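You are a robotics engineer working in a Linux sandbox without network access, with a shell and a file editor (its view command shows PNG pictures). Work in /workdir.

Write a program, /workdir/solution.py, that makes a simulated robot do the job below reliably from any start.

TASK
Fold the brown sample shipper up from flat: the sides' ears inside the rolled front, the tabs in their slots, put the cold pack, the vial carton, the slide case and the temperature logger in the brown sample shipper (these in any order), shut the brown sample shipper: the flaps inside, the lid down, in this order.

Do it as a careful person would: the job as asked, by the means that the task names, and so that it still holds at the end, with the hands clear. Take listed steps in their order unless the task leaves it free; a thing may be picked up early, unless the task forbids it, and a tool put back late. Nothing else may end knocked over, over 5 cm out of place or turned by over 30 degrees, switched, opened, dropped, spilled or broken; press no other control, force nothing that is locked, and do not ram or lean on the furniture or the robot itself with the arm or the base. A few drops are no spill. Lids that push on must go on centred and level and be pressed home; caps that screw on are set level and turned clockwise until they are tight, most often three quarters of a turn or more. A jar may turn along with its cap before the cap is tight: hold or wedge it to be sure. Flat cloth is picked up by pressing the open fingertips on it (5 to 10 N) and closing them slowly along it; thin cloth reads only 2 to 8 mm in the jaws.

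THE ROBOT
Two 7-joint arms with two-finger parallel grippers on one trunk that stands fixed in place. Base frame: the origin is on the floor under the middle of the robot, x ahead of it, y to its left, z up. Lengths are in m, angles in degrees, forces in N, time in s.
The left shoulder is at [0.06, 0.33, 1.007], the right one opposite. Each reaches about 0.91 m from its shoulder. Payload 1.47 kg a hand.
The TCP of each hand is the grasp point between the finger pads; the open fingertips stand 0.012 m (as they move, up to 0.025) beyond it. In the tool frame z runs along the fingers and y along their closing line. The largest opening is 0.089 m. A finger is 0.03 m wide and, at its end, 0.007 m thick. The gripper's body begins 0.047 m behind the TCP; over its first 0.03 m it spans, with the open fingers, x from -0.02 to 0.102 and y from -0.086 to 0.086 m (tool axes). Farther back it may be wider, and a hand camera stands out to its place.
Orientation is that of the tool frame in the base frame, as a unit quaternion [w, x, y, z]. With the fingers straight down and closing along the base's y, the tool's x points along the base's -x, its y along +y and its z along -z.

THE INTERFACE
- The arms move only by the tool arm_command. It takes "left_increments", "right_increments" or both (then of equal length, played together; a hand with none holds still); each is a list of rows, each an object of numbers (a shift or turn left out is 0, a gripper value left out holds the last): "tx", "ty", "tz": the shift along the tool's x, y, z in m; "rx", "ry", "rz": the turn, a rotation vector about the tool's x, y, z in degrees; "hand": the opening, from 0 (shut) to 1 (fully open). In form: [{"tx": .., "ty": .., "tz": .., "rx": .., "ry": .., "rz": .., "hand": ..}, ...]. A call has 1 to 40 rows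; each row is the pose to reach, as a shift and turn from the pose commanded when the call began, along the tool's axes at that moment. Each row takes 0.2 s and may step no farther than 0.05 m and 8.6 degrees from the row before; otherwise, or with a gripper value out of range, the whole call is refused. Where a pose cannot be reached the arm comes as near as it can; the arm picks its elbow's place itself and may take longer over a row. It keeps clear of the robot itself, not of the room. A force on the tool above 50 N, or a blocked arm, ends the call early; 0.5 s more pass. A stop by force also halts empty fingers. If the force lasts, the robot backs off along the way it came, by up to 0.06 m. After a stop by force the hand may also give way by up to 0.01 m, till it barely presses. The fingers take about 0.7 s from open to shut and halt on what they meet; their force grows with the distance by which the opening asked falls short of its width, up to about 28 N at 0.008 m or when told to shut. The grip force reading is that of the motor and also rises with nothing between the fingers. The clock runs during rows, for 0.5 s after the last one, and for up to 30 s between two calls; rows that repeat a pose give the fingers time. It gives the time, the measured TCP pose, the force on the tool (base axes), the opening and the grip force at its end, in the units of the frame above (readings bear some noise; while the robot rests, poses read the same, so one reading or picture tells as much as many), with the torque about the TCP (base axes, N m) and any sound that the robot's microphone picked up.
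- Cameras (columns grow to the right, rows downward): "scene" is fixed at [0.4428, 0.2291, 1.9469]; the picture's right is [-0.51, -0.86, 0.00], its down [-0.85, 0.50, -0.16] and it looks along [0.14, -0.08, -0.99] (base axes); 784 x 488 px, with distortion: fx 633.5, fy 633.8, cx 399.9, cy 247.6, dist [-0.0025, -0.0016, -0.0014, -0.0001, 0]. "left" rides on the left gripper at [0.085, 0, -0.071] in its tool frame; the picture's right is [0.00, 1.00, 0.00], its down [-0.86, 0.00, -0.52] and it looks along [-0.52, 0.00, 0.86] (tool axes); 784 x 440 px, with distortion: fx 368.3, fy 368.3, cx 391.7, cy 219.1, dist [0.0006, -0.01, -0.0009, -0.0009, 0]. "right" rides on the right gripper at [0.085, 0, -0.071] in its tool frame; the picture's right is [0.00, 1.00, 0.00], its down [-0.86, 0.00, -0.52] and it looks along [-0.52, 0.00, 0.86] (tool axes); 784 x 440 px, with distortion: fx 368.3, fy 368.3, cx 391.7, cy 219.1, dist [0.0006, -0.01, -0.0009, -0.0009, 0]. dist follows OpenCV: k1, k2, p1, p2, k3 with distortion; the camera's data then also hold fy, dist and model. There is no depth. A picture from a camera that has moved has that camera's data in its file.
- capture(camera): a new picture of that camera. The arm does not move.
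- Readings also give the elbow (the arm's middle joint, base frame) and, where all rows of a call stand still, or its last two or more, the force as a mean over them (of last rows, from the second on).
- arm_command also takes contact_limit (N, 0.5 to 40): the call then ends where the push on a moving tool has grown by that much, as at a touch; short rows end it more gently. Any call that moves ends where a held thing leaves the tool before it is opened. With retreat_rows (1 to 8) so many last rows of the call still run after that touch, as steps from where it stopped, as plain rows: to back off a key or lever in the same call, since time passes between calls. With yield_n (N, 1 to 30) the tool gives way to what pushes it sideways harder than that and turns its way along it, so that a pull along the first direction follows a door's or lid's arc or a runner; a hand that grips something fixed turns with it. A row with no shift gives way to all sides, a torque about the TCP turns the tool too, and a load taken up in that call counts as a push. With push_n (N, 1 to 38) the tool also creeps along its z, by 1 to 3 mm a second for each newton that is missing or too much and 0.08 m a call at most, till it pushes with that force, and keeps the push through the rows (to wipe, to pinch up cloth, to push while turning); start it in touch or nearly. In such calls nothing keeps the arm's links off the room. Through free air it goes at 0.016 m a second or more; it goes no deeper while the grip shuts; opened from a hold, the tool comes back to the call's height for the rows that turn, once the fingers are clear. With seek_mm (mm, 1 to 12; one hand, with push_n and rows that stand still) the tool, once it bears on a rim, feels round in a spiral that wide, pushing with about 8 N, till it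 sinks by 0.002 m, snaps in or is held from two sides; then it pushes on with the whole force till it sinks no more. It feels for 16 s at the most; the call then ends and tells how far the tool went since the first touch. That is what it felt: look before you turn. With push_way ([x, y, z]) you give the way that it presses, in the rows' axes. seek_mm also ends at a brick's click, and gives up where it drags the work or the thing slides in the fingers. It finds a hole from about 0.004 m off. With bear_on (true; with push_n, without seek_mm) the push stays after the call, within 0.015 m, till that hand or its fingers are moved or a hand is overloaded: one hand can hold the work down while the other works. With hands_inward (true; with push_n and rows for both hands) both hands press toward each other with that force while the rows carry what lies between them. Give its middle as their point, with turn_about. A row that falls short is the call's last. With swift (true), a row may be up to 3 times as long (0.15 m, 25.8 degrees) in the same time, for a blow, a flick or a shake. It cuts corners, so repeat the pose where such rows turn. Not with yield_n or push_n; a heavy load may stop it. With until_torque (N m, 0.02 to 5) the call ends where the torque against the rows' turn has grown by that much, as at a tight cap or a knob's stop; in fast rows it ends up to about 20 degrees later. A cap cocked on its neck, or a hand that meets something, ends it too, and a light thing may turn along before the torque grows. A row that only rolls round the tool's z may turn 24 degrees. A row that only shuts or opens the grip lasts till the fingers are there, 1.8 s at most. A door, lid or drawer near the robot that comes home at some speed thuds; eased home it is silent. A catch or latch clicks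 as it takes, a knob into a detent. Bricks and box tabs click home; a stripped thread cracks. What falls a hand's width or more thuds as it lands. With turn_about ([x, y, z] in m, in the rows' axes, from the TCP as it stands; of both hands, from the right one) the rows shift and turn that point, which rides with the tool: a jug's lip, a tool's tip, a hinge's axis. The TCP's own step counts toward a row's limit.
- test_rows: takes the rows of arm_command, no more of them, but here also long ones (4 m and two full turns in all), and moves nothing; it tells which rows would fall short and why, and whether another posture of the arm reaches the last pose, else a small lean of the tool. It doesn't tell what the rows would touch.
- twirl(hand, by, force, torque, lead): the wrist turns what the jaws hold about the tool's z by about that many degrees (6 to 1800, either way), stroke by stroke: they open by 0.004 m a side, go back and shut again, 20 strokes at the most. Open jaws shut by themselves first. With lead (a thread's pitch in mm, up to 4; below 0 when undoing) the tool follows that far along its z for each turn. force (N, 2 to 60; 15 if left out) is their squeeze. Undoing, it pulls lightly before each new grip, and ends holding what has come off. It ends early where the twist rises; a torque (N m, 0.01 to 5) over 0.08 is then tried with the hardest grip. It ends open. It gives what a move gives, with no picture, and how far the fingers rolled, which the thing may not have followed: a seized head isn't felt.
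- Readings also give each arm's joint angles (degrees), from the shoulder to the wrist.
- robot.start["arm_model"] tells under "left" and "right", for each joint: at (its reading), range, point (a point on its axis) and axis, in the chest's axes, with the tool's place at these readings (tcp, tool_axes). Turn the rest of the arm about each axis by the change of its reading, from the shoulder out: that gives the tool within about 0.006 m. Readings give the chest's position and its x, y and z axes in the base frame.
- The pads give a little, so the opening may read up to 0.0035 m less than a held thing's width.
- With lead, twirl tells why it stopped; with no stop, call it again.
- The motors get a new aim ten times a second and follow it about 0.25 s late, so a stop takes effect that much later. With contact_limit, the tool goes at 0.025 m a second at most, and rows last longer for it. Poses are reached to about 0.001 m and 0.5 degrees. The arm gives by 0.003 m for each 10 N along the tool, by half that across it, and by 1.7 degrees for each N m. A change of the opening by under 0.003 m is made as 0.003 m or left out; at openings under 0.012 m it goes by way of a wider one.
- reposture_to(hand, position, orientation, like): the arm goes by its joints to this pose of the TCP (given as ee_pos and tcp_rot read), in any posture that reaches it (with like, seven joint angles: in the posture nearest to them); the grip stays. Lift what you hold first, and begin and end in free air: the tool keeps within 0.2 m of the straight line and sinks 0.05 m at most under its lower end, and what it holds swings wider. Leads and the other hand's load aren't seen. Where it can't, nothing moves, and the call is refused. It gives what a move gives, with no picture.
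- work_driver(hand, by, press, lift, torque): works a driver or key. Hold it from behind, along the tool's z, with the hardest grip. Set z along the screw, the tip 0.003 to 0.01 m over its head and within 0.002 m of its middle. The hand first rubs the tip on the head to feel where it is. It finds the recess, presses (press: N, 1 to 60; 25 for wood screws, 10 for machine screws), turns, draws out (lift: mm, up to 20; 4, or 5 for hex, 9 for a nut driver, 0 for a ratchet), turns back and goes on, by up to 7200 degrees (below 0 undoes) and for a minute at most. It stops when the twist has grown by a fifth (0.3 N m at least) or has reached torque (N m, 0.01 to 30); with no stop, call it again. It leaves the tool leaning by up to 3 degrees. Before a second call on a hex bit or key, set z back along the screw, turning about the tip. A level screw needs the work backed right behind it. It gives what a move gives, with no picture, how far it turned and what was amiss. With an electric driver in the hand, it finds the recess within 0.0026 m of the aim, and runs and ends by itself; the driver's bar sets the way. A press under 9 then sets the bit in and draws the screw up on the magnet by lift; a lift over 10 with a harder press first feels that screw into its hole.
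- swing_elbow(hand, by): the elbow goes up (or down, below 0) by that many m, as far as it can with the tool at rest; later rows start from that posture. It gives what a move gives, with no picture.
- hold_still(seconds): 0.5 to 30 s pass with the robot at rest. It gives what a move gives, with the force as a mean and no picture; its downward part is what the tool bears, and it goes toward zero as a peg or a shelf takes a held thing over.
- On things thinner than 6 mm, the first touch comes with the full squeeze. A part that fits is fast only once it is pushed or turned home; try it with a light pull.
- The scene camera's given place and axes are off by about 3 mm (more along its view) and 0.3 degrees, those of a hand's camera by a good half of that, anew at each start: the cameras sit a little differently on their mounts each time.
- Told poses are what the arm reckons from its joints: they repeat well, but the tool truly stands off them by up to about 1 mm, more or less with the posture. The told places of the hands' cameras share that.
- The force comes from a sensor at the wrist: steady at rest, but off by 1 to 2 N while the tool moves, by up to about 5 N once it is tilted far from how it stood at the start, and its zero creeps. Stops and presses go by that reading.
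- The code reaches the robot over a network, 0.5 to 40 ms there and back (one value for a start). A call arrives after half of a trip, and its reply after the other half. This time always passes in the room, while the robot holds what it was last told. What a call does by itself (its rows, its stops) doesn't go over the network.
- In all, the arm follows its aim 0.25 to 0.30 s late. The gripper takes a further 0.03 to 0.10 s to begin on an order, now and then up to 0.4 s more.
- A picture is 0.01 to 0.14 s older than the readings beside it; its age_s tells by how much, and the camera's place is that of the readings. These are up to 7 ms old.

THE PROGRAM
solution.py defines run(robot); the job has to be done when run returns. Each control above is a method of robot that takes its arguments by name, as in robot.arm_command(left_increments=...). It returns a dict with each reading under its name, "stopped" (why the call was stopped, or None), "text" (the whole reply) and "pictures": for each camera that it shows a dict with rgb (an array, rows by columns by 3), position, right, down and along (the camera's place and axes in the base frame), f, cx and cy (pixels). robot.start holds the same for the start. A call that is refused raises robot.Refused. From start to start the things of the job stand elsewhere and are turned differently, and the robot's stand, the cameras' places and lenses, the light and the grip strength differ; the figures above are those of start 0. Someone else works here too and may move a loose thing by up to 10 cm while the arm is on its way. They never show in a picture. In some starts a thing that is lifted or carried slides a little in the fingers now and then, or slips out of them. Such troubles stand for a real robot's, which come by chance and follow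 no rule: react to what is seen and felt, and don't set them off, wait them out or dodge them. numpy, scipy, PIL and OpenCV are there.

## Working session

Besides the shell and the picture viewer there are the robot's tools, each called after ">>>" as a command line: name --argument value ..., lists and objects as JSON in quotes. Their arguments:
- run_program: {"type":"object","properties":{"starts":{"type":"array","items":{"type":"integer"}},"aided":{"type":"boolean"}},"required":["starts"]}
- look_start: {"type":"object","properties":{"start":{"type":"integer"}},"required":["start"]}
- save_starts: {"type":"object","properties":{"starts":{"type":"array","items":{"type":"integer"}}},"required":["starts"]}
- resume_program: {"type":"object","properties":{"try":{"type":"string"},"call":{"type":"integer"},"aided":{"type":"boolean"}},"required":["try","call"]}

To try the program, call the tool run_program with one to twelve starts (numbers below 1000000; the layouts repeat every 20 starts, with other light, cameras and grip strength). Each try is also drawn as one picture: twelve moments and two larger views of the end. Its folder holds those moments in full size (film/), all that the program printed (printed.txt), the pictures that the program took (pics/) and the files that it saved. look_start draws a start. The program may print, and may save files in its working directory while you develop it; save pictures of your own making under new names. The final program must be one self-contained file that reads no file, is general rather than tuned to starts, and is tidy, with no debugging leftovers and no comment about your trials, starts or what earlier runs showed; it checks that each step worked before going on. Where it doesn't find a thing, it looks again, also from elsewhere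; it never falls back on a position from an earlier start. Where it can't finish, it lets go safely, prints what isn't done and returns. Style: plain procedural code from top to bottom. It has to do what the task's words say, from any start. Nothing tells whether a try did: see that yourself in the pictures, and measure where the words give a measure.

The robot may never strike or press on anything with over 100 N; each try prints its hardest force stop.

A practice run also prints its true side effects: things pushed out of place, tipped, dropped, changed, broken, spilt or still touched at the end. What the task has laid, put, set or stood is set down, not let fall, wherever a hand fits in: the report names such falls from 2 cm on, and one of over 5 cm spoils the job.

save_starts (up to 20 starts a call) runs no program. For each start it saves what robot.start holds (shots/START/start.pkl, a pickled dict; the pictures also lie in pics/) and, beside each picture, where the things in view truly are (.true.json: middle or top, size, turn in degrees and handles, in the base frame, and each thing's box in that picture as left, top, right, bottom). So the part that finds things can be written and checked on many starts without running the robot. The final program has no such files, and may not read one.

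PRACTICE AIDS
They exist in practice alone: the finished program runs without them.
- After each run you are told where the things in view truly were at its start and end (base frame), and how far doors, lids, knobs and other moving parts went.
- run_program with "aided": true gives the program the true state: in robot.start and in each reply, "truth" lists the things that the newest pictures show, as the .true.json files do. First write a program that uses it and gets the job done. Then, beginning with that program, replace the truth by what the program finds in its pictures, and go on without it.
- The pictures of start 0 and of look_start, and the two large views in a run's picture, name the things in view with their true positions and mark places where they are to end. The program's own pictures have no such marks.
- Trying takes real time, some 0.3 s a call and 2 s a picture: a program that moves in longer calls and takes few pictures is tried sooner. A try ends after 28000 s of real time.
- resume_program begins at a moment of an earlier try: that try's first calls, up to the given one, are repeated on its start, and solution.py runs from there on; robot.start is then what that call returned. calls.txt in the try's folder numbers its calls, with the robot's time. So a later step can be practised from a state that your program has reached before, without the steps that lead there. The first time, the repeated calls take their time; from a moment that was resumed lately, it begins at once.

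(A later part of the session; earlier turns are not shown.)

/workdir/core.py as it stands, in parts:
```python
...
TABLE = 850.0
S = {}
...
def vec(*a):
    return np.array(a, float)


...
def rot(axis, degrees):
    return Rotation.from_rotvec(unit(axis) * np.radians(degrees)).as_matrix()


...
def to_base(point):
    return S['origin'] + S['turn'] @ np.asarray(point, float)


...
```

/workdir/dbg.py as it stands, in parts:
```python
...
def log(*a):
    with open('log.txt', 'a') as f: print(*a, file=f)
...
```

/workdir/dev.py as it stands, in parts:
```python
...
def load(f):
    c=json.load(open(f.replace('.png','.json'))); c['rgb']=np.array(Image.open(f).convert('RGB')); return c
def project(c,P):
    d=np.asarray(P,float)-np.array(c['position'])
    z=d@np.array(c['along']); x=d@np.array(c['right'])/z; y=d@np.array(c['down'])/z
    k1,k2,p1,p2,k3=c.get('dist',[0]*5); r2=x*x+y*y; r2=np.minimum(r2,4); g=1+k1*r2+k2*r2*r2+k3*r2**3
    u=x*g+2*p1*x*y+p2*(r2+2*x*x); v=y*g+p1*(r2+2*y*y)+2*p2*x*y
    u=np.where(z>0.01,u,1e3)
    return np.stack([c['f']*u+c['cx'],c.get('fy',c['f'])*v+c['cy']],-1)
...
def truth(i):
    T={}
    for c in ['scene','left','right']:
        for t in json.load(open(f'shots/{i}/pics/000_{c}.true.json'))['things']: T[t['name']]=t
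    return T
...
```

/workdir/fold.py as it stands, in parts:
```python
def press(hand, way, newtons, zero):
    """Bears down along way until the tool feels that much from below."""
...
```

```bash
cd /workdir; for s in 0 8; do echo == $s; sed -n '/===== curl/,$p' runs/045_start$s/log.txt | grep -v "lift\|push\|FAIL\|sq \|^room\| free \| in \| 45 " | cut -c1-150; done
```

```text
== 0
===== curl 157.4
178.4 max [-22.3  24.5] L(-2 5 26) R(-0 -4 1) FW=4 IW=122 | (2 2) 1.0 
181.6 rest L(-2 5 26) R(0 -0 -0) FW=1 WT=4 IW=65 | (2 2) 1.0 
206.6 max [ 7.4 44. ] L(1 5 26) R(-1 -2 -0) FW=85 | (3 1) 2.0 
212.0 rest L(0 5 26) R(0 0 -0) FW=46 | (3 1) 2.0 
===== roll 215.1
236.6 roll 35 6 70 40.0 0.0 L(-1 -0 11) R(-1 -0 -0) 
237.8 roll 50 6 72 40.0 0.0 L(-0 -0 11) R(-0 -1 -0) FW=57
238.9 roll 65 8 74 40.0 0.0 L(-1 -0 11) R(-1 -1 1) FW=70
240.1 roll 78 10 76 40.0 0.1 L(-1 -0 11) R(-0 -2 1) FW=81 IW=70
241.2 roll 88 12 78 40.0 0.1 L(-1 -0 11) R(-0 -1 1) FW=87 WT=6 IW=78
242.3 roll 90 15 80 40.4 0.8 L(-1 -0 11) R(0 -1 1) IW=88
243.3 roll 90 30 82 38.4 0.3 L(-1 -1 11) R(0 -1 1) WT=8 IW=101
244.2 roll 90 42 86 33.5 0.2 L(-1 -0 11) R(0 -0 2) FW=89 WT=10 IW=114
245.4 roll 90 52 92 26.4 1.3 L(-1 0 11) R(-1 -1 3) IW=128
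246.5 roll 90 60 98 24.1 3.5 L(-0 -0 10) R(-1 -1 8) FW=91 WT=13 IW=132
250.1 g 17.5 21.0 L(-1 0 11) R(-4 -3 10) LFe=90 RFe=90 WT=26 IW=135
   EXTRA 271.7 {'heard': 'click, click'}
272.5 pressed [-59.1 -85.6  33.9] L(-9 7 33) R(3 -5 -0) LS=89 RS=89 WT=80 IW=100 | (-5 -3) 4.0 1
273.9 shut [-59.1 -84.8  34. ] 10.8 L(-9 8 33) R(2 -9 -0)  | (-3 -3) 4.0 
276.1 light [-58.4 -86.7  34.1] 11.6 2 L(-7 4 32) R(-1 -1 -0)  | (-3 -4) 4.0 2
281.3 up L(-1 -2 -2) R(-1 -0 0)  | (-16 -4) 2.0 
===== load 281.3
cold pack left 0
295.1 grip 44.900000000000006 L(-1 -0 0) R(-1 -0 -1) 
300.2 down 44.900000000000006 [-27.2  35.9   8.3] L(-0 -0 0) R(-1 -0 -0) 
302.5 put [-27.2  34.5  11. ] -87.0 L(-1 -0 -0) R(-1 -0 -0) 
vial carton left 0
310.3 grip 27.2 L(-0 -0 0) R(-0 -0 -0) 
314.9 down 27.2 [32.3 45.8  3.8] L(-0 -0 -0) R(-0 -0 -0) 
317.1 put [  32.5 -221.    11. ] 33.0 L(-0 -0 0) R(-1 -0 -0) 
slide case left 0
325.6 grip 30.0 L(-1 -0 0) R(-0 -0 -0) 
330.0 down 30.0 [ 32.  -29.    8.4] L(-0 0 1) R(-0 -0 -0) 
332.3 put [ 31.5 -28.7  11. ] -87.0 L(-1 -0 0) R(-0 -0 -0) 
temperature logger left 20
341.4 grip 32.0 L(-0 -0 0) R(0 -1 -0) 
345.8 down 32.0 [-29.3 -40.1  14.3] L(-0 -0 0) R(-1 -0 -0) 
348.1 put [-30.1 -38.5  11. ] -87.0 L(-1 0 1) R(-0 0 -0) 
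===== slide 348.1
359.1 side 3.2 L(-1 -0 0) R(-1 -1 0) 
366.0 slid L(-0 -0 0) R(-1 -0 -0) 
377.8 hold L(-0 -0 1) R(-3 -2 28) 
399.8 max [-1.7 29.1] L(-6 0 2) R(0 -2 28) LW=95
401.2 rest L(-0 -0 0) R(-0 -2 28) LW=46
===== far wing 405.4
412.3 hold L(-1 0 -0) R(-3 -2 28) 
432.5 max [-2.  30.1] L(5 -2 1) R(-8 -4 29) RW=97 | (2 1) 1.0 
433.9 rest L(0 0 0) R(-8 -3 29) RW=48 | (2 1) 1.0 
===== flap 441.7
460.8 max [-26.7   7.2] L(0 -0 4) R(-7 -6 29) FL=170
467.8 rest L(-0 -0 -0) R(-6 -5 28) FL=100
===== lid 470.3
477.4 side 2.9 L(-1 -0 0) R(-0 -1 -1)  | (-1 -2) 0.0 
485.4 tilt [0.567, 0.274, 0.906] L(-0 0 1) R(-1 -1 -1) BW=-2 | (-0 -3) 0.0 7
492.1 regrip L(-0 -0 -0) R(-0 -1 -0) LID=5 | (-0 -3) 0.0 
500.2 lid L(-0 -0 -1) R(-1 -2 -0) LID=42 | (-1 -4) 1.0 
510.8 fold 46 L(-0 -1 -0) R(-1 -1 -0)  | (1 -5) 1.0 
512.0 fold 57 L(-3 -1 -0) R(2 -2 -1) LW=52 RW=60 | (2 -6) 1.0 
513.1 fold 68 L(-3 -1 0) R(2 -2 -1) LW=61 RW=74 | (4 -5) 1.0 
514.3 fold 79 L(-4 -1 -1) R(2 -3 0) LW=68 RW=89 | (6 -6) 1.0 
515.4 fold 90 L(-5 -0 -1) R(5 -2 0) LW=80 RW=104 | (5 -6) 0.0 
516.4 lower 140 L(-6 4 8) R(3 -3 0) LW=78 RW=108 | (10 -10) -1.0 
517.3 lower 146 L(-5 6 17) R(3 -3 2) WT=78 | (15 -17) -4.0 
518.4 lower 152 L(-14 16 30) R(6 -7 8) WT=74 IW=105 LID=44 LW=76 RW=99 | (17 -20) -4.0 
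519.6 end L(-0 0 -0) R(-1 -2 -0) LS=88? RS=88? LFe=90? RFe=90? LBe=92? RBe=88? FW=90? WT=70? IW=109? BW=-2? LID=43? LW=71? RW=77? FL=100? | (25 -25) -
== 8
===== curl 155.0
176.4 max [-22.7  24. ] L(-1 2 25) R(0 -3 2) WT=11 IW=131
179.4 rest L(-1 2 24) R(-1 0 -0) FW=1 WT=1 IW=70
201.5 max [ 8.8 43.7] L(1 2 24) R(-0 -2 1) FW=82
206.2 rest L(1 2 23) R(-1 0 1) FW=44
===== roll 209.3
228.9 roll 35 6 70 40.0 0.1 L(-0 -0 11) R(-1 -1 1) 
230.0 roll 50 6 72 40.0 0.1 L(0 -0 10) R(-0 -1 0) FW=57
231.2 roll 65 8 74 40.0 0.1 L(0 -0 11) R(0 -1 1) FW=69 IW=73
232.3 roll 78 10 76 40.0 0.0 L(-0 -0 11) R(0 -1 2) FW=81 IW=77
233.5 roll 88 12 78 40.0 0.1 L(0 -0 11) R(-0 -0 1) FW=83 WT=4 IW=88
235.2 roll 90 15 80 37.1 1.6 L(0 -0 10) R(1 -2 -0) FW=87 IW=95
236.2 roll 90 30 82 37.400000000000006 0.5 L(-0 -0 10) R(-1 -0 2) IW=107
237.2 roll 90 42 86 33.8 1.2 L(-0 0 10) R(-0 -0 2) FW=84 WT=7 IW=120
239.6 roll 90 52 92 28.8 1.5 L(1 -1 10) R(2 1 3) RFe=90 FW=87 IW=130
240.6 roll 90 60 98 23.0 2.0 L(1 -1 10) R(0 1 5) FW=90 WT=10 IW=140
243.1 g 17.3 19.2 L(1 -0 10) R(1 0 7) WT=30 IW=133
263.8 pressed [-60.8 -86.2  47.1] L(-9 6 24) R(2 -3 0) LS=89 RS=89 WT=81 IW=99 | (-1 2) 1.0 1
264.8 shut [-60.6 -85.6  47.1] 9.700000000000001 L(-8 5 24) R(2 -5 2)  | (-1 2) 1.0 
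266.4 light [-59.9 -86.9  47.2] 12.200000000000001 2 L(-7 2 23) R(0 0 0) BW=-2 | (-1 2) 1.0 1
272.5 up L(0 -0 0) R(-0 1 0) BW=0 | (-5 1) -1.0 
===== load 272.5
cold pack right 0
285.8 grip 45.400000000000006 L(0 -0 -0) R(0 0 0) 
290.6 down 45.400000000000006 [-27.   35.5   7.7] L(0 -0 0) R(0 1 1) 
292.9 put [-27.2  36.   11. ] -122.0 L(0 -0 -0) R(0 0 0) 
vial carton right 0
301.1 grip 36.4 L(-0 -0 -0) R(0 0 0) 
305.6 down 36.4 [31.7 45.5  7.8] L(0 -0 -0) R(-0 0 1) 
307.9 put [31.6 45.7 14. ] -121.0 L(0 -0 -0) R(0 0 -0) 
slide case right 0
315.6 grip 29.9 L(0 -0 0) R(-0 0 0) 
319.9 down 29.9 [ 30.7 -28.2   8.2] L(0 0 -0) R(-0 1 1) 
322.2 put [ 31.1 -28.9  11. ] 58.0 L(0 -0 -0) R(-0 1 0) 
temperature logger right 0
330.2 grip 32.0 L(0 -0 -0) R(-0 0 1) 
335.8 down 32.0 [-28.6 -38.2   8.7] L(0 -0 -0) R(-1 1 2) 
338.1 put [-28.6 -39.1  11. ] 58.0 L(0 -0 -0) R(-0 0 1) 
===== slide 338.1
346.3 side 3.2 L(-0 0 -0) R(-0 0 0) 
352.1 slid L(0 -0 -0) R(0 0 0) 
362.0 hold L(0 0 -0) R(-4 -3 31) 
385.4 max [-3.  28.4] L(-6 1 2) R(3 -0 27) LW=95 | (-2 1) -1.0 
386.7 rest L(0 -0 -0) R(3 -0 27) LW=47 | (-2 1) -1.0 
===== far wing 390.6
394.9 hold L(0 -0 -0) R(-3 -3 28) 
416.1 max [-1.7 30.1] L(5 -2 0) R(-7 -1 31) RW=96 | (2 1) 0.0 
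417.5 rest L(-0 0 0) R(-7 -1 30) RW=47 | (2 1) 0.0 
===== flap 424.8
444.6 max [-27.3   6. ] L(-0 0 3) R(-2 -1 29) FL=171
451.7 rest L(-0 -0 -1) R(-2 -0 28) FL=100
===== lid 454.1
461.1 side 3.2 L(0 -0 -0) R(-0 1 1) WT=79
468.4 tilt [0.411, 0.206, 0.907] L(-0 0 1) R(1 0 -0)  | (0 0) 0.0 7
474.9 regrip L(-0 0 0) R(0 0 0) LID=6
482.2 lid L(0 0 1) R(-0 -0 1) LID=43
492.7 fold 46 L(-0 0 1) R(0 0 0) 
493.9 fold 57 L(-3 1 2) R(2 -0 0) LW=52 RW=57
495.0 fold 68 L(-3 1 1) R(3 -1 0) LW=61 RW=71 | (2 -1) 0.0 
496.2 fold 79 L(-5 2 2) R(4 -2 -1) LW=68 RW=87 | (4 -1) 0.0 
497.3 fold 90 L(-7 2 1) R(9 -2 0) LS=91 LW=83 RW=93 | (3 -2) -2.0 
498.3 lower 140 L(-12 9 16) R(12 -3 3) LS=89 LW=79 RW=95 | (5 -11) -3.0 
499.2 lower 146 L(-16 15 32) R(13 -7 10) WT=76 IW=103 LW=76 RW=99 | (9 -21) -3.0 
500.2 end L(-4 1 -0) R(5 -2 3) LS=88? RS=89? LFe=90? RFe=90? LBe=91? RBe=92? FW=90? WT=72? IW=106 BW=0? LID=43? LW=75? RW=95? FL=100? | (10 -25) -3.0 
```

```bash
cd /workdir && for s in 11; do echo == $s; sed -n '/ g /,$p' runs/045_start$s/log.txt | grep -v "lift\|push [0-9][0-9]\|FAIL\|sq \|^room\| in \| 45 \|grip \|down \|put \|rest \|max " | cut -c1-130; done; echo == 7; tail -4 runs/045_start7/log.txt | cut -c1-600; for s in 0 7 8 11; do echo $s pushes $(grep -c " push [0-9][0-9]" runs/045_start$s/log.txt) free $(grep -c " free " runs/045_start$s/log.txt) floors $(grep " push [0-9][0-9]" runs/045_start$s/log.txt | awk '{print $7}' | uniq | tr '\n' ' '); done
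```

```text
== 11
242.7 g 18.1 20.8 L(1 1 10) R(-1 -3 10) WT=26 IW=135
259.6 pressed [-61.9 -87.8  50.5] L(-5 10 26) R(1 -4 2) WT=60 IW=119 BW=-2 | (-0 2) 1.0 2
260.5 shut [-61.7 -87.5  50.5] 9.700000000000001 L(-5 11 26) R(1 -4 2)  | (-0 2) 1.0 1
262.6 light [-61.1 -89.4  49.8] 12.7 0 L(-6 4 23) R(1 -0 0) WT=70 IW=106 | (-0 2) 1.0 3
264.5 pressed [-60.6 -89.3  49.7] L(-6 9 30) R(2 -1 -0)  | (-0 1) 1.0 2
265.5 shut [-60.5 -88.8  49.6] 9.700000000000001 L(-6 10 30) R(1 -5 1) IW=109 | (-0 1) 1.0 1
   EXTRA 267.6 {'heard': 'click, click'}
267.6 light [-60.1 -90.7  48.3] 12.5 2 L(-4 4 26) R(-0 -0 -0) LS=89 RS=89 WT=86 IW=95 | (-0 1) 1.0 3
272.2 up L(0 1 -0) R(-1 0 -0) WT=84 BW=0 | (-3 1) 1.0 
===== load 272.2
cold pack right 0
vial carton right 0
slide case right 0
temperature logger right 0
===== slide 337.0
344.1 side 2.8 L(0 1 -0) R(0 0 -0) 
349.9 slid L(0 0 -0) R(0 1 -0) 
359.1 hold L(1 0 -0) R(-2 -2 27) 
378.1 free L(1 0 -0) R(-1 -3 28) LW=8
===== far wing 389.5
393.9 hold L(0 1 -0) R(-4 -3 30) 
410.1 free L(0 1 -0) R(-7 -2 30) RW=14 | (2 1) 1.0 
===== flap 424.2
437.0 free L(0 1 -0) R(-7 -6 32) FL=11
===== lid 451.6
458.6 side 3.2 L(1 1 -0) R(0 1 -0)  | (-2 -0) 0.0 
465.9 tilt [0.37, 0.207, 0.906] L(1 1 -0) R(1 0 -1) BW=-2 | (-1 -1) 0.0 7
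479.9 lid L(1 1 -0) R(0 -0 0) LID=42 | (-2 -2) 0.0 
489.1 free L(1 1 -0) R(-0 0 0)  | (-2 -1) 0.0 
490.4 fold 46 L(-3 1 1) R(2 -1 -1)  | (1 -4) 0.0 
491.6 fold 57 L(-3 2 1) R(3 -1 0) LW=52 RW=62 | (2 -4) 0.0 
492.7 fold 68 L(-3 2 1) R(4 -1 -0) LW=59 RW=76 | (4 -3) 1.0 
493.9 fold 79 L(-4 1 0) R(4 -1 -0) LW=66 RW=92 | (7 -4) 0.0 
495.0 fold 90 L(-8 4 0) R(9 -3 -1) LW=90 | (1 -3) -2.0 
495.9 lower 140 L(-7 5 1) R(8 -4 -0) LID=48 LW=93 | (1 -3) -2.0 
496.9 lower 146 L(-8 4 1) R(8 -3 -0) LID=54 | (0 -2) -1.0 
497.8 lower 152 L(-6 3 -0) R(8 -3 0) LID=61 LW=95 | (0 -2) -1.0 
498.8 lower 158 L(-6 3 0) R(8 -2 0) LID=67 | (-1 -2) 0.0 
500.3 off L(0 0 -0) R(0 -0 0) LW=87 RW=87 | (0 -2) 0.0 
505.8 lid 163 L(-0 1 1) R(0 -0 0) LID=72 | (1 -5) 0.0 
506.7 lid 168 L(0 1 1) R(0 -0 0) LID=77 | (0 -6) 0.0 
507.7 lid 172 L(0 1 0) R(0 -0 0) LID=81 | (0 -6) 0.0 
508.6 lid 176 L(0 1 2) R(0 -0 0) LID=85 | (0 -6) 0.0 
509.6 lid 180 L(0 1 2) R(1 0 0) LID=89 | (0 -6) 0.0 
510.3 push 3 L(1 1 4) R(0 0 0)  | (0 -6) 0.0 
511.1 push 6 L(1 2 5) R(0 0 0) LID=91 | (0 -6) 0.0 
520.6 free L(1 0 -0) R(0 0 0)  | (0 -7) 0.0 
531.1 free L(1 0 -0) R(0 0 0)  | (0 -7) 0.0 
531.1 end L(1 0 -0) R(0 0 0) LS=89? RS=89? LFe=90? RFe=90? LBe=91? RBe=90? FW=89? WT=83? IW=96? BW=-2? LID=91? LW=88? RW=87? FL=10
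== 7
   STOP stopped in row 1 (left hand): the held thing left the tool; the commanded pose is now the measured one
   EXTRA 263.2 {'left hand out of reach, approached as far as the arm can': 'row 8 (row 8: the arm would meet the other arm; short by 0.01 m and 0.0 degrees)'}
FAIL the left hand cannot reach [('left_ee_pos', [0.4192, 0.041, 0.9585]), ('left_joint angles', [27.9, -12.5, 18.3, 138.8, -34.5, 38.3, -83.2]), ('left hand out of reach, approached as far as the arm can', 'row 8 (row 8: the arm would meet the other arm; short by 0.01 m and 0.0 degrees)'), ('right_ee_pos', [0.4895, 0.0395, 0.8866]), ('right_joint angles', [76.9, 29.3, -43.1, 99.9, 22.9, 59.7, 2.6])]
263.2 end L(0 0 1) R(-2 0 5) LS=92? RS=92? LFe=90? RFe=90? LBe=93? RBe=92? FW=91? WT=59? IW=121? BW=-1? LID=0? LW=0? RW=0? FL=0? | (-2 4) -0.0 1
0 pushes 22 free 8 floors -0.0 0.2 0.0 -0.3 0.2 -0.1 0.0
7 pushes 12 free 4 floors -0.3 -0.4 -0.3
8 pushes 23 free 8 floors -0.7 -0.8 -0.3 -0.4 -1.1 -0.9
11 pushes 23 free 10 floors -0.0 -0.3 0.3 0.2 -0.3 0.1
```

```bash
cd /workdir
cat > an6.py <<'E'
exec(open('core.py').read())
import dev
np.set_printoptions(precision=2, suppress=True, linewidth=200)
SZ={'cold pack':(75,45,17),'vial carton':(52,36,22),'slide case':(82,30,17),'temperature logger':(60,32,16)}
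def chroma(rgb):
    l=np.log(rgb.astype(float)+12); return np.stack([l[...,0]-l[...,1],l[...,1]-l[...,2]],-1)
def samp(c,P):
    px=dev.project(c,np.array(P)/1000); ok=(px[:,0]>2)&(px[:,0]<c['rgb'].shape[1]-3)&(px[:,1]>2)&(px[:,1]<c['rgb'].shape[0]-3)
    px=np.round(px[ok]).astype(int); return c['rgb'][px[:,1],px[:,0]]
for i in range(20):
    T=dev.truth(i); t=T['brown sample shipper']
    S['origin']=vec(t['centre'][0]*1000,t['centre'][1]*1000,TABLE); S['turn']=rot(Z,t['yaw'])
    for cam in ('scene','right'):
        c=dev.load(f'shots/{i}/pics/000_{cam}.png')
        a=samp(c,[to_base((u,v,3)) for u in range(-60,61,10) for v in range(-170,330,10)]); a=a[(chroma(a).sum(1)>0.25)]
        if len(a)<30: continue
        card=np.median(chroma(a),0)
        b=samp(c,[to_base((u,v,0)) for u in range(135,170,10) for v in range(-170,330,10)])
        out=[i,cam[:2],np.median(a,0).astype(int),card,np.median(chroma(b),0)-card if len(b) else None]
        for n,(l,w,h) in SZ.items():
            q=T[n]; R=rot(Z,q['yaw']); cen=np.array(q['centre'])*1000
            p=samp(c,[cen+R@vec(x,y,h/2) for x in np.linspace(-l/2,l/2,20) for y in np.linspace(-w/2,w/2,12)])
            if len(p)<200: out.append(None); continue
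            d=chroma(p)-card; way={'cold pack':(-1,-1),'vial carton':(0,1),'slide case':(-1,0),'temperature logger':(1,1)}[n]
            k=np.argsort(-d@way)[:50]; out.append(np.median(d[k],0))
        print(*out)
E
python3 an6.py
```

```text
0 sc [138 124  96] [0.09 0.23] [-0.12 -0.13] [-0.64 -0.64] [-0.04  0.5 ] [-0.76  0.1 ] [0.35 0.35]
0 ri [152 129  95] [0.15 0.27] [-0.12 -0.14] [-0.73 -0.67] [-0.03  0.56] [-0.86  0.14] [0.37 0.4 ]
1 sc [147 119  86] [0.19 0.3 ] [-0.12 -0.15] [-0.59 -0.62] [-0.04  0.5 ] [-0.67  0.05] [0.32 0.27]
1 ri [147 122  87] [0.17 0.31] [-0.12 -0.13] [-0.66 -0.65] [-0.04  0.53] [-0.83  0.13] [0.35 0.36]
2 sc [123 102  74] [0.16 0.28] [-0.17 -0.26] [-0.59 -0.62] [-0.05  0.44] [-0.7   0.06] [-0.16 -0.27]
2 ri [142 118  86] [0.16 0.28] [-0.13 -0.14] [-0.69 -0.65] [-0.04  0.57] [-0.88  0.14] [0.38 0.42]
3 sc [156 131  90] [0.16 0.33] [-0.12 -0.17] [-0.56 -0.61] [-0.03  0.51] [-0.71  0.06] [0.33 0.26]
3 ri [155 126  86] [0.19 0.35] [-0.11 -0.14] [-0.7  -0.66] [-0.03  0.55] [-0.84  0.13] [0.37 0.41]
4 sc [148 127  95] [0.14 0.26] [-0.11 -0.14] [-0.6  -0.61] [-0.03  0.51] [-0.72  0.07] [0.33 0.32]
4 ri [174 152 115] [0.13 0.26] [-0.11 -0.13] [-0.68 -0.63] [-0.04  0.52] [-0.86  0.12] [0.32 0.37]
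5 sc [141 119  85] [0.16 0.3 ] [-0.12 -0.14] [-0.62 -0.63] [-0.04  0.49] [-0.73  0.07] [0.33 0.29]
5 ri [153 126  90] [0.18 0.3 ] [-0.11 -0.14] [-0.68 -0.65] [-0.04  0.49] [-0.84  0.11] [0.35 0.41]
6 sc [131 110  84] [0.15 0.25] [-0.13 -0.14] [-0.55 -0.6 ] [-0.05  0.4 ] [-0.65  0.05] [0.28 0.16]
6 ri [156 137 105] [0.12 0.24] [-0.11 -0.14] [-0.68 -0.65] [-0.02  0.52] [-0.8   0.12] [0.35 0.32]
7 sc [116  96  63] [0.18 0.36] [-0.13 -0.13] [-0.64 -0.64] [-0.05  0.36] [-0.76  0.09] [0.37 0.37]
7 ri [139 117  82] [0.16 0.32] [-0.12 -0.14] [-0.69 -0.66] [-0.03  0.54] [-0.86  0.13] [0.37 0.41]
8 sc [147 134 101] [0.09 0.25] [-0.12 -0.16] [-0.6 -0.6] [-0.03  0.52] [-0.72  0.05] [0.35 0.3 ]
8 ri [151 126  90] [0.17 0.3 ] [-0.12 -0.14] [-0.7  -0.65] [-0.03  0.55] [-0.85  0.11] [0.37 0.4 ]
9 sc [143 127  99] [0.11 0.22] [-0.12 -0.17] [-0.6 -0.6] [-0.03  0.53] [-0.67  0.03] [0.34 0.31]
9 ri [167 142 109] [0.15 0.24] [-0.12 -0.13] [-0.66 -0.64] [-0.03  0.51] [-0.82  0.11] [0.34 0.31]
10 sc [127 112  83] [0.11 0.27] [-0.12 -0.13] [-0.59 -0.6 ] [-0.03  0.5 ] [-0.7   0.06] [0.33 0.3 ]
11 sc [124 105  77] [0.15 0.27] [-0.17 -0.27] [-0.61 -0.63] [-0.04  0.52] [-0.73  0.1 ] [0.35 0.32]
11 ri [153 126  92] [0.18 0.28] [-0.12 -0.13] [-0.68 -0.65] [-0.03  0.55] [-0.82  0.13] [0.38 0.42]
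12 sc [110  93  68] [0.16 0.28] [-0.16 -0.26] [-0.63 -0.64] [-0.04  0.46] [-0.78  0.1 ] [0.35 0.32]
12 ri [150 130  93] [0.13 0.3 ] [-0.11 -0.15] None [-0.03  0.57] [-0.85  0.12] [0.38 0.44]
13 sc [138 112  81] [0.19 0.29] [-0.14 -0.14] [-0.6  -0.61] [-0.04  0.48] [-0.7   0.08] [0.33 0.3 ]
13 ri [156 118  80] [0.26 0.34] [-0.12 -0.13] [-0.68 -0.65] [-0.03  0.54] [-0.8   0.12] [0.37 0.41]
14 sc [141 117  87] [0.17 0.27] [-0.12 -0.14] [-0.57 -0.61] [-0.04  0.49] [-0.7   0.06] [0.33 0.29]
14 ri [148 128  96] [0.14 0.26] [-0.11 -0.13] [-0.67 -0.64] [-0.03  0.54] [-0.88  0.13] [0.39 0.47]
15 sc [135 111  78] [0.18 0.31] [-0.14 -0.17] [-0.54 -0.59] [-0.05  0.45] [-0.6   0.04] [0.29 0.18]
15 ri [189 160 113] [0.15 0.32] [-0.11 -0.14] [-0.62 -0.61] [-0.03  0.51] [-0.77  0.1 ] [0.33 0.32]
16 sc [130 108  76] [0.17 0.31] [-0.13 -0.14] [-0.62 -0.64] [-0.04  0.48] [-0.75  0.08] [0.32 0.28]
16 ri [137 118  86] [0.14 0.29] [-0.11 -0.14] [-0.69 -0.66] [-0.03  0.56] [-0.83  0.12] [0.39 0.44]
17 sc [141 116  80] [0.18 0.33] [-0.12 -0.16] [-0.6  -0.63] [-0.03  0.51] [-0.66  0.05] [0.29 0.2 ]
17 ri [146 120  83] [0.18 0.33] [-0.12 -0.13] [-0.64 -0.66] [-0.04  0.52] [-0.8   0.12] [0.34 0.33]
18 sc [123 101  73] [0.18 0.29] [-0.13 -0.15] [-0.59 -0.61] [-0.02  0.62] [-0.73  0.08] [0.34 0.32]
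18 ri [130 105  78] [0.2  0.26] [-0.13 -0.12] [-0.67 -0.65] [-0.04  0.56] [-0.79  0.12] [0.37 0.38]
19 sc [134 115  82] [0.15 0.3 ] [-0.12 -0.14] [-0.59 -0.61] [-0.05  0.41] [-0.69  0.08] [0.31 0.25]
19 ri [132 115  83] [0.12 0.29] [-0.13 -0.13] [-0.7  -0.66] [-0.04  0.58] [-0.92  0.15] [0.4 0.5]
```

```bash
cd /workdir; ls; wc -l *.py; cat core.py
```

```text
an1.py
an2.py
an3.py
an4.py
an5.py
an6.py
build.py
core.py
dbg.py
dev.py
e1.py
e2.py
e3.py
e4.py
e5.py
e6.py
e7.py
e8.py
e9.py
fold.py
j1.py
j2.py
lay.py
lib0.py
lib1.py
lid.py
load.py
pics
runs
sheet.py
shots
solution.py
start0
v
    9 an1.py
   16 an2.py
   16 an3.py
   15 an4.py
   11 an5.py
   26 an6.py
    2 build.py
  190 core.py
   43 dbg.py
   31 dev.py
   24 e1.py
   24 e2.py
   35 e3.py
   36 e4.py
   10 e5.py
   33 e6.py
   13 e7.py
   29 e8.py
   21 e9.py
  268 fold.py
   41 j1.py
    5 j2.py
   18 lay.py
  103 lib0.py
   76 lib1.py
  105 lid.py
   69 load.py
   14 sheet.py
  716 solution.py
 1999 total
import re

import cv2
import numpy as np
from scipy.spatial.transform import Rotation

X, Y, Z = U, V, W = np.eye(3)
DOWN = np.diag([-1.0, 1.0, -1.0])
SHOULDER = {'left': np.array([60.0, 330.0, 1007.0]), 'right': np.array([60.0, -330.0, 1007.0])}
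OTHER = {'left': 'right', 'right': 'left'}
REACH, FULL_REACH = 610.0, 638.0
OPEN = 89.0
TABLE = 850.0
S = {}


class Trouble(Exception):
    """A step did not work."""


def sind(a):
    return np.sin(np.radians(a))


def cosd(a):
    return np.cos(np.radians(a))


def vec(*a):
    return np.array(a, float)


def unit(a):
    return np.asarray(a, float) / np.linalg.norm(a)


def rot(axis, degrees):
    return Rotation.from_rotvec(unit(axis) * np.radians(degrees)).as_matrix()


def axes(z, x):
    z = unit(z)
    x = unit(np.asarray(x, float) - z * (z @ x))
    return np.column_stack([x, np.cross(z, x), z])


def tip_z(gap):
    """How far the fingertips stand beyond the TCP at this opening."""
    return np.sqrt(55.0 ** 2 - (gap / 2 - 9) ** 2) - 29.6


TIP = vec(0, 0, tip_z(0))
NOSE = vec(-15, 0, tip_z(0))


def measured(hand):
    w, x, y, z = S['reading'][hand + '_tcp_rot']
    return np.array(S['reading'][hand + '_ee_pos']) * 1000, Rotation.from_quat([x, y, z, w]).as_matrix()


def force(hand):
    """Force on the tool in the shipper's axes."""
    return S['turn'].T @ S['reading'][hand + '_ft_force']


def opening(hand):
    return S['reading'][hand + '_grip_width'] * 1000


def lean_and_yaw(hand, R):
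    """Splits an orientation into its lean and a yaw within the range of this arm's wrist."""
    z = R[:, 2]
    axis = np.cross(-Z, z)
    size = np.linalg.norm(axis)
    lean = axis / size * np.arctan2(size, -z[2]) if size > 1e-9 else np.zeros(3)
    x = Rotation.from_rotvec(-lean).apply(R[:, 0])
    yaw = np.degrees(np.arctan2(-x[1], -x[0]))
    return lean, (yaw + 45) % 360 - 45 if hand == 'left' else 45 - (45 - yaw) % 360


def between(hand, a, b, t):
    (lean_a, yaw_a), (lean_b, yaw_b) = lean_and_yaw(hand, a[1]), lean_and_yaw(hand, b[1])
    lean = Rotation.from_rotvec(lean_a + (lean_b - lean_a) * t).as_matrix()
    return a[0] + (b[0] - a[0]) * t, lean @ rot(Z, yaw_a + (yaw_b - yaw_a) * t) @ DOWN


def rows_needed(hand, a, b, step, turn):
    way = [between(hand, a, b, t)[1] for t in np.linspace(0, 1, 9)]
    angle = 8 * max(np.degrees(Rotation.from_matrix(p.T @ q).magnitude()) for p, q in zip(way, way[1:]))
    return max(np.linalg.norm(b[0] - a[0]) / step, angle / turn)


def move(ways, step=40.0, turn=8.0, carrying=False, **options):
    """Takes each hand through its poses (position, orientation, opening or None); true if it ended at a touch."""
    ways = {hand: way if isinstance(way, list) else [way] for hand, way in ways.items()}
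    rows, legs, last = {hand: [] for hand in ways}, [], dict(S['aim'])
    for i in range(max(len(way) for way in ways.values())):
        goal = {hand: way[min(i, len(way) - 1)] for hand, way in ways.items()}
        n = int(np.ceil(max(1, max(rows_needed(hand, last[hand], goal[hand], step, turn) for hand in ways) - 1e-6)))
        legs += [i] * n
        for hand in ways:
            rows[hand] += [between(hand, last[hand], goal[hand], j / n) + (goal[hand][2],) for j in range(1, n + 1)]
            last[hand] = goal[hand]
    for first in range(0, len(legs), 40):
        call = {}
        for hand in ways:
            p0, R0 = S['aim'][hand]
            call[hand + '_increments'] = []
            for p, R, gap in rows[hand][first:first + 40]:
                numbers = np.r_[R0.T @ (p - p0) / 1000, np.degrees(Rotation.from_matrix(R0.T @ R).as_rotvec())]
                row = dict(zip(('tx', 'ty', 'tz', 'rx', 'ry', 'rz'), numbers.tolist()))
                if gap is not None:
                    row['hand'] = float(np.clip(gap / OPEN, 0, 1))
                call[hand + '_increments'].append(row)
                S['aim'][hand] = (p, R)
        reply = S['reading'] = S['robot'].arm_command(**call, **options)
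        heard(reply, ways, options)  #DBG
        stopped = reply['stopped'] or ''
        S['clicks'] = S.get('clicks', 0) + str(reply.get('heard', '')).count('click')
        still = {hand: [S['aim'][hand] + (None,)] for hand in OTHER if hand not in ways}
        short = [hand for hand in ways if any(hand + ' hand out of reach' in key for key in reply)]
        for hand in OTHER if stopped else short:
            S['aim'][hand] = measured(hand)
        if 'left the tool' in stopped and not carrying:
            row = re.search(r'row (\d+)', stopped)
            leg = legs[min(first + int(row.group(1)) - 1, len(legs) - 1) if row else first]
            return move({hand: way[min(leg, len(way) - 1):] for hand, way in (ways | still).items()}, step, turn, **options)
        if stopped and 'contact_limit' in options and 'left the tool' not in stopped:
            return True
        if stopped:
            raise Trouble(stopped)
        if short:
            raise Trouble('the %s hand cannot reach' % short[0])
    return False


def wait(seconds):
    S['reading'] = S['robot'].hold_still(seconds=seconds)
    note(S['reading'])  #DBG


def to_base(point):
    return S['origin'] + S['turn'] @ np.asarray(point, float)


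def to_box(point):
    return S['turn'].T @ (np.asarray(point, float) - S['origin'])


def pose(point, R, local=TIP, gap=None):
    """The pose that puts a point of the tool at a point of the shipper's frame; R is in the shipper's axes."""
    R = S['turn'] @ R
    return to_base(point) - R @ np.asarray(local, float), R, gap


def where(hand, local):
    p, R = measured(hand)
    return to_box(p + R @ local)


def shifted(hand, by, gap=None):
    p, R = S['aim'][hand]
    return p + S['turn'] @ np.asarray(by, float), R, gap


def toward_shoulder(hand, point):
    return unit((to_box(SHOULDER[hand]) - point) * vec(1, 1, 0))


def stretch(hand, p, R):
    """How far the wrist is from the shoulder in this pose."""
    d = p - 247 * R[:, 2] - SHOULDER[hand]
    along = d @ R[:, 2]
    return np.hypot(along, np.sqrt(d @ d - along ** 2) - 76)


def lean_for_reach(hand, points, R, way):
    """The least lean of the hand's top along way that brings the wrist within reach at all these points."""
    for angle in range(0, 41, 2):
        if all(stretch(hand, *pose(point, rot(np.cross(W, way), angle) @ R)[:2]) < REACH for point in points):
            break
    return rot(np.cross(W, way), angle)


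def in_reach(hand, goal, limit=REACH):
    """A pose in free air, drawn toward the shoulder as far as the arm needs."""
    p, R, gap = goal
    while stretch(hand, p, R) > limit:
        p = p + 5 * unit((SHOULDER[hand] - p) * vec(1, 1, 0))
    return p, R, gap
```

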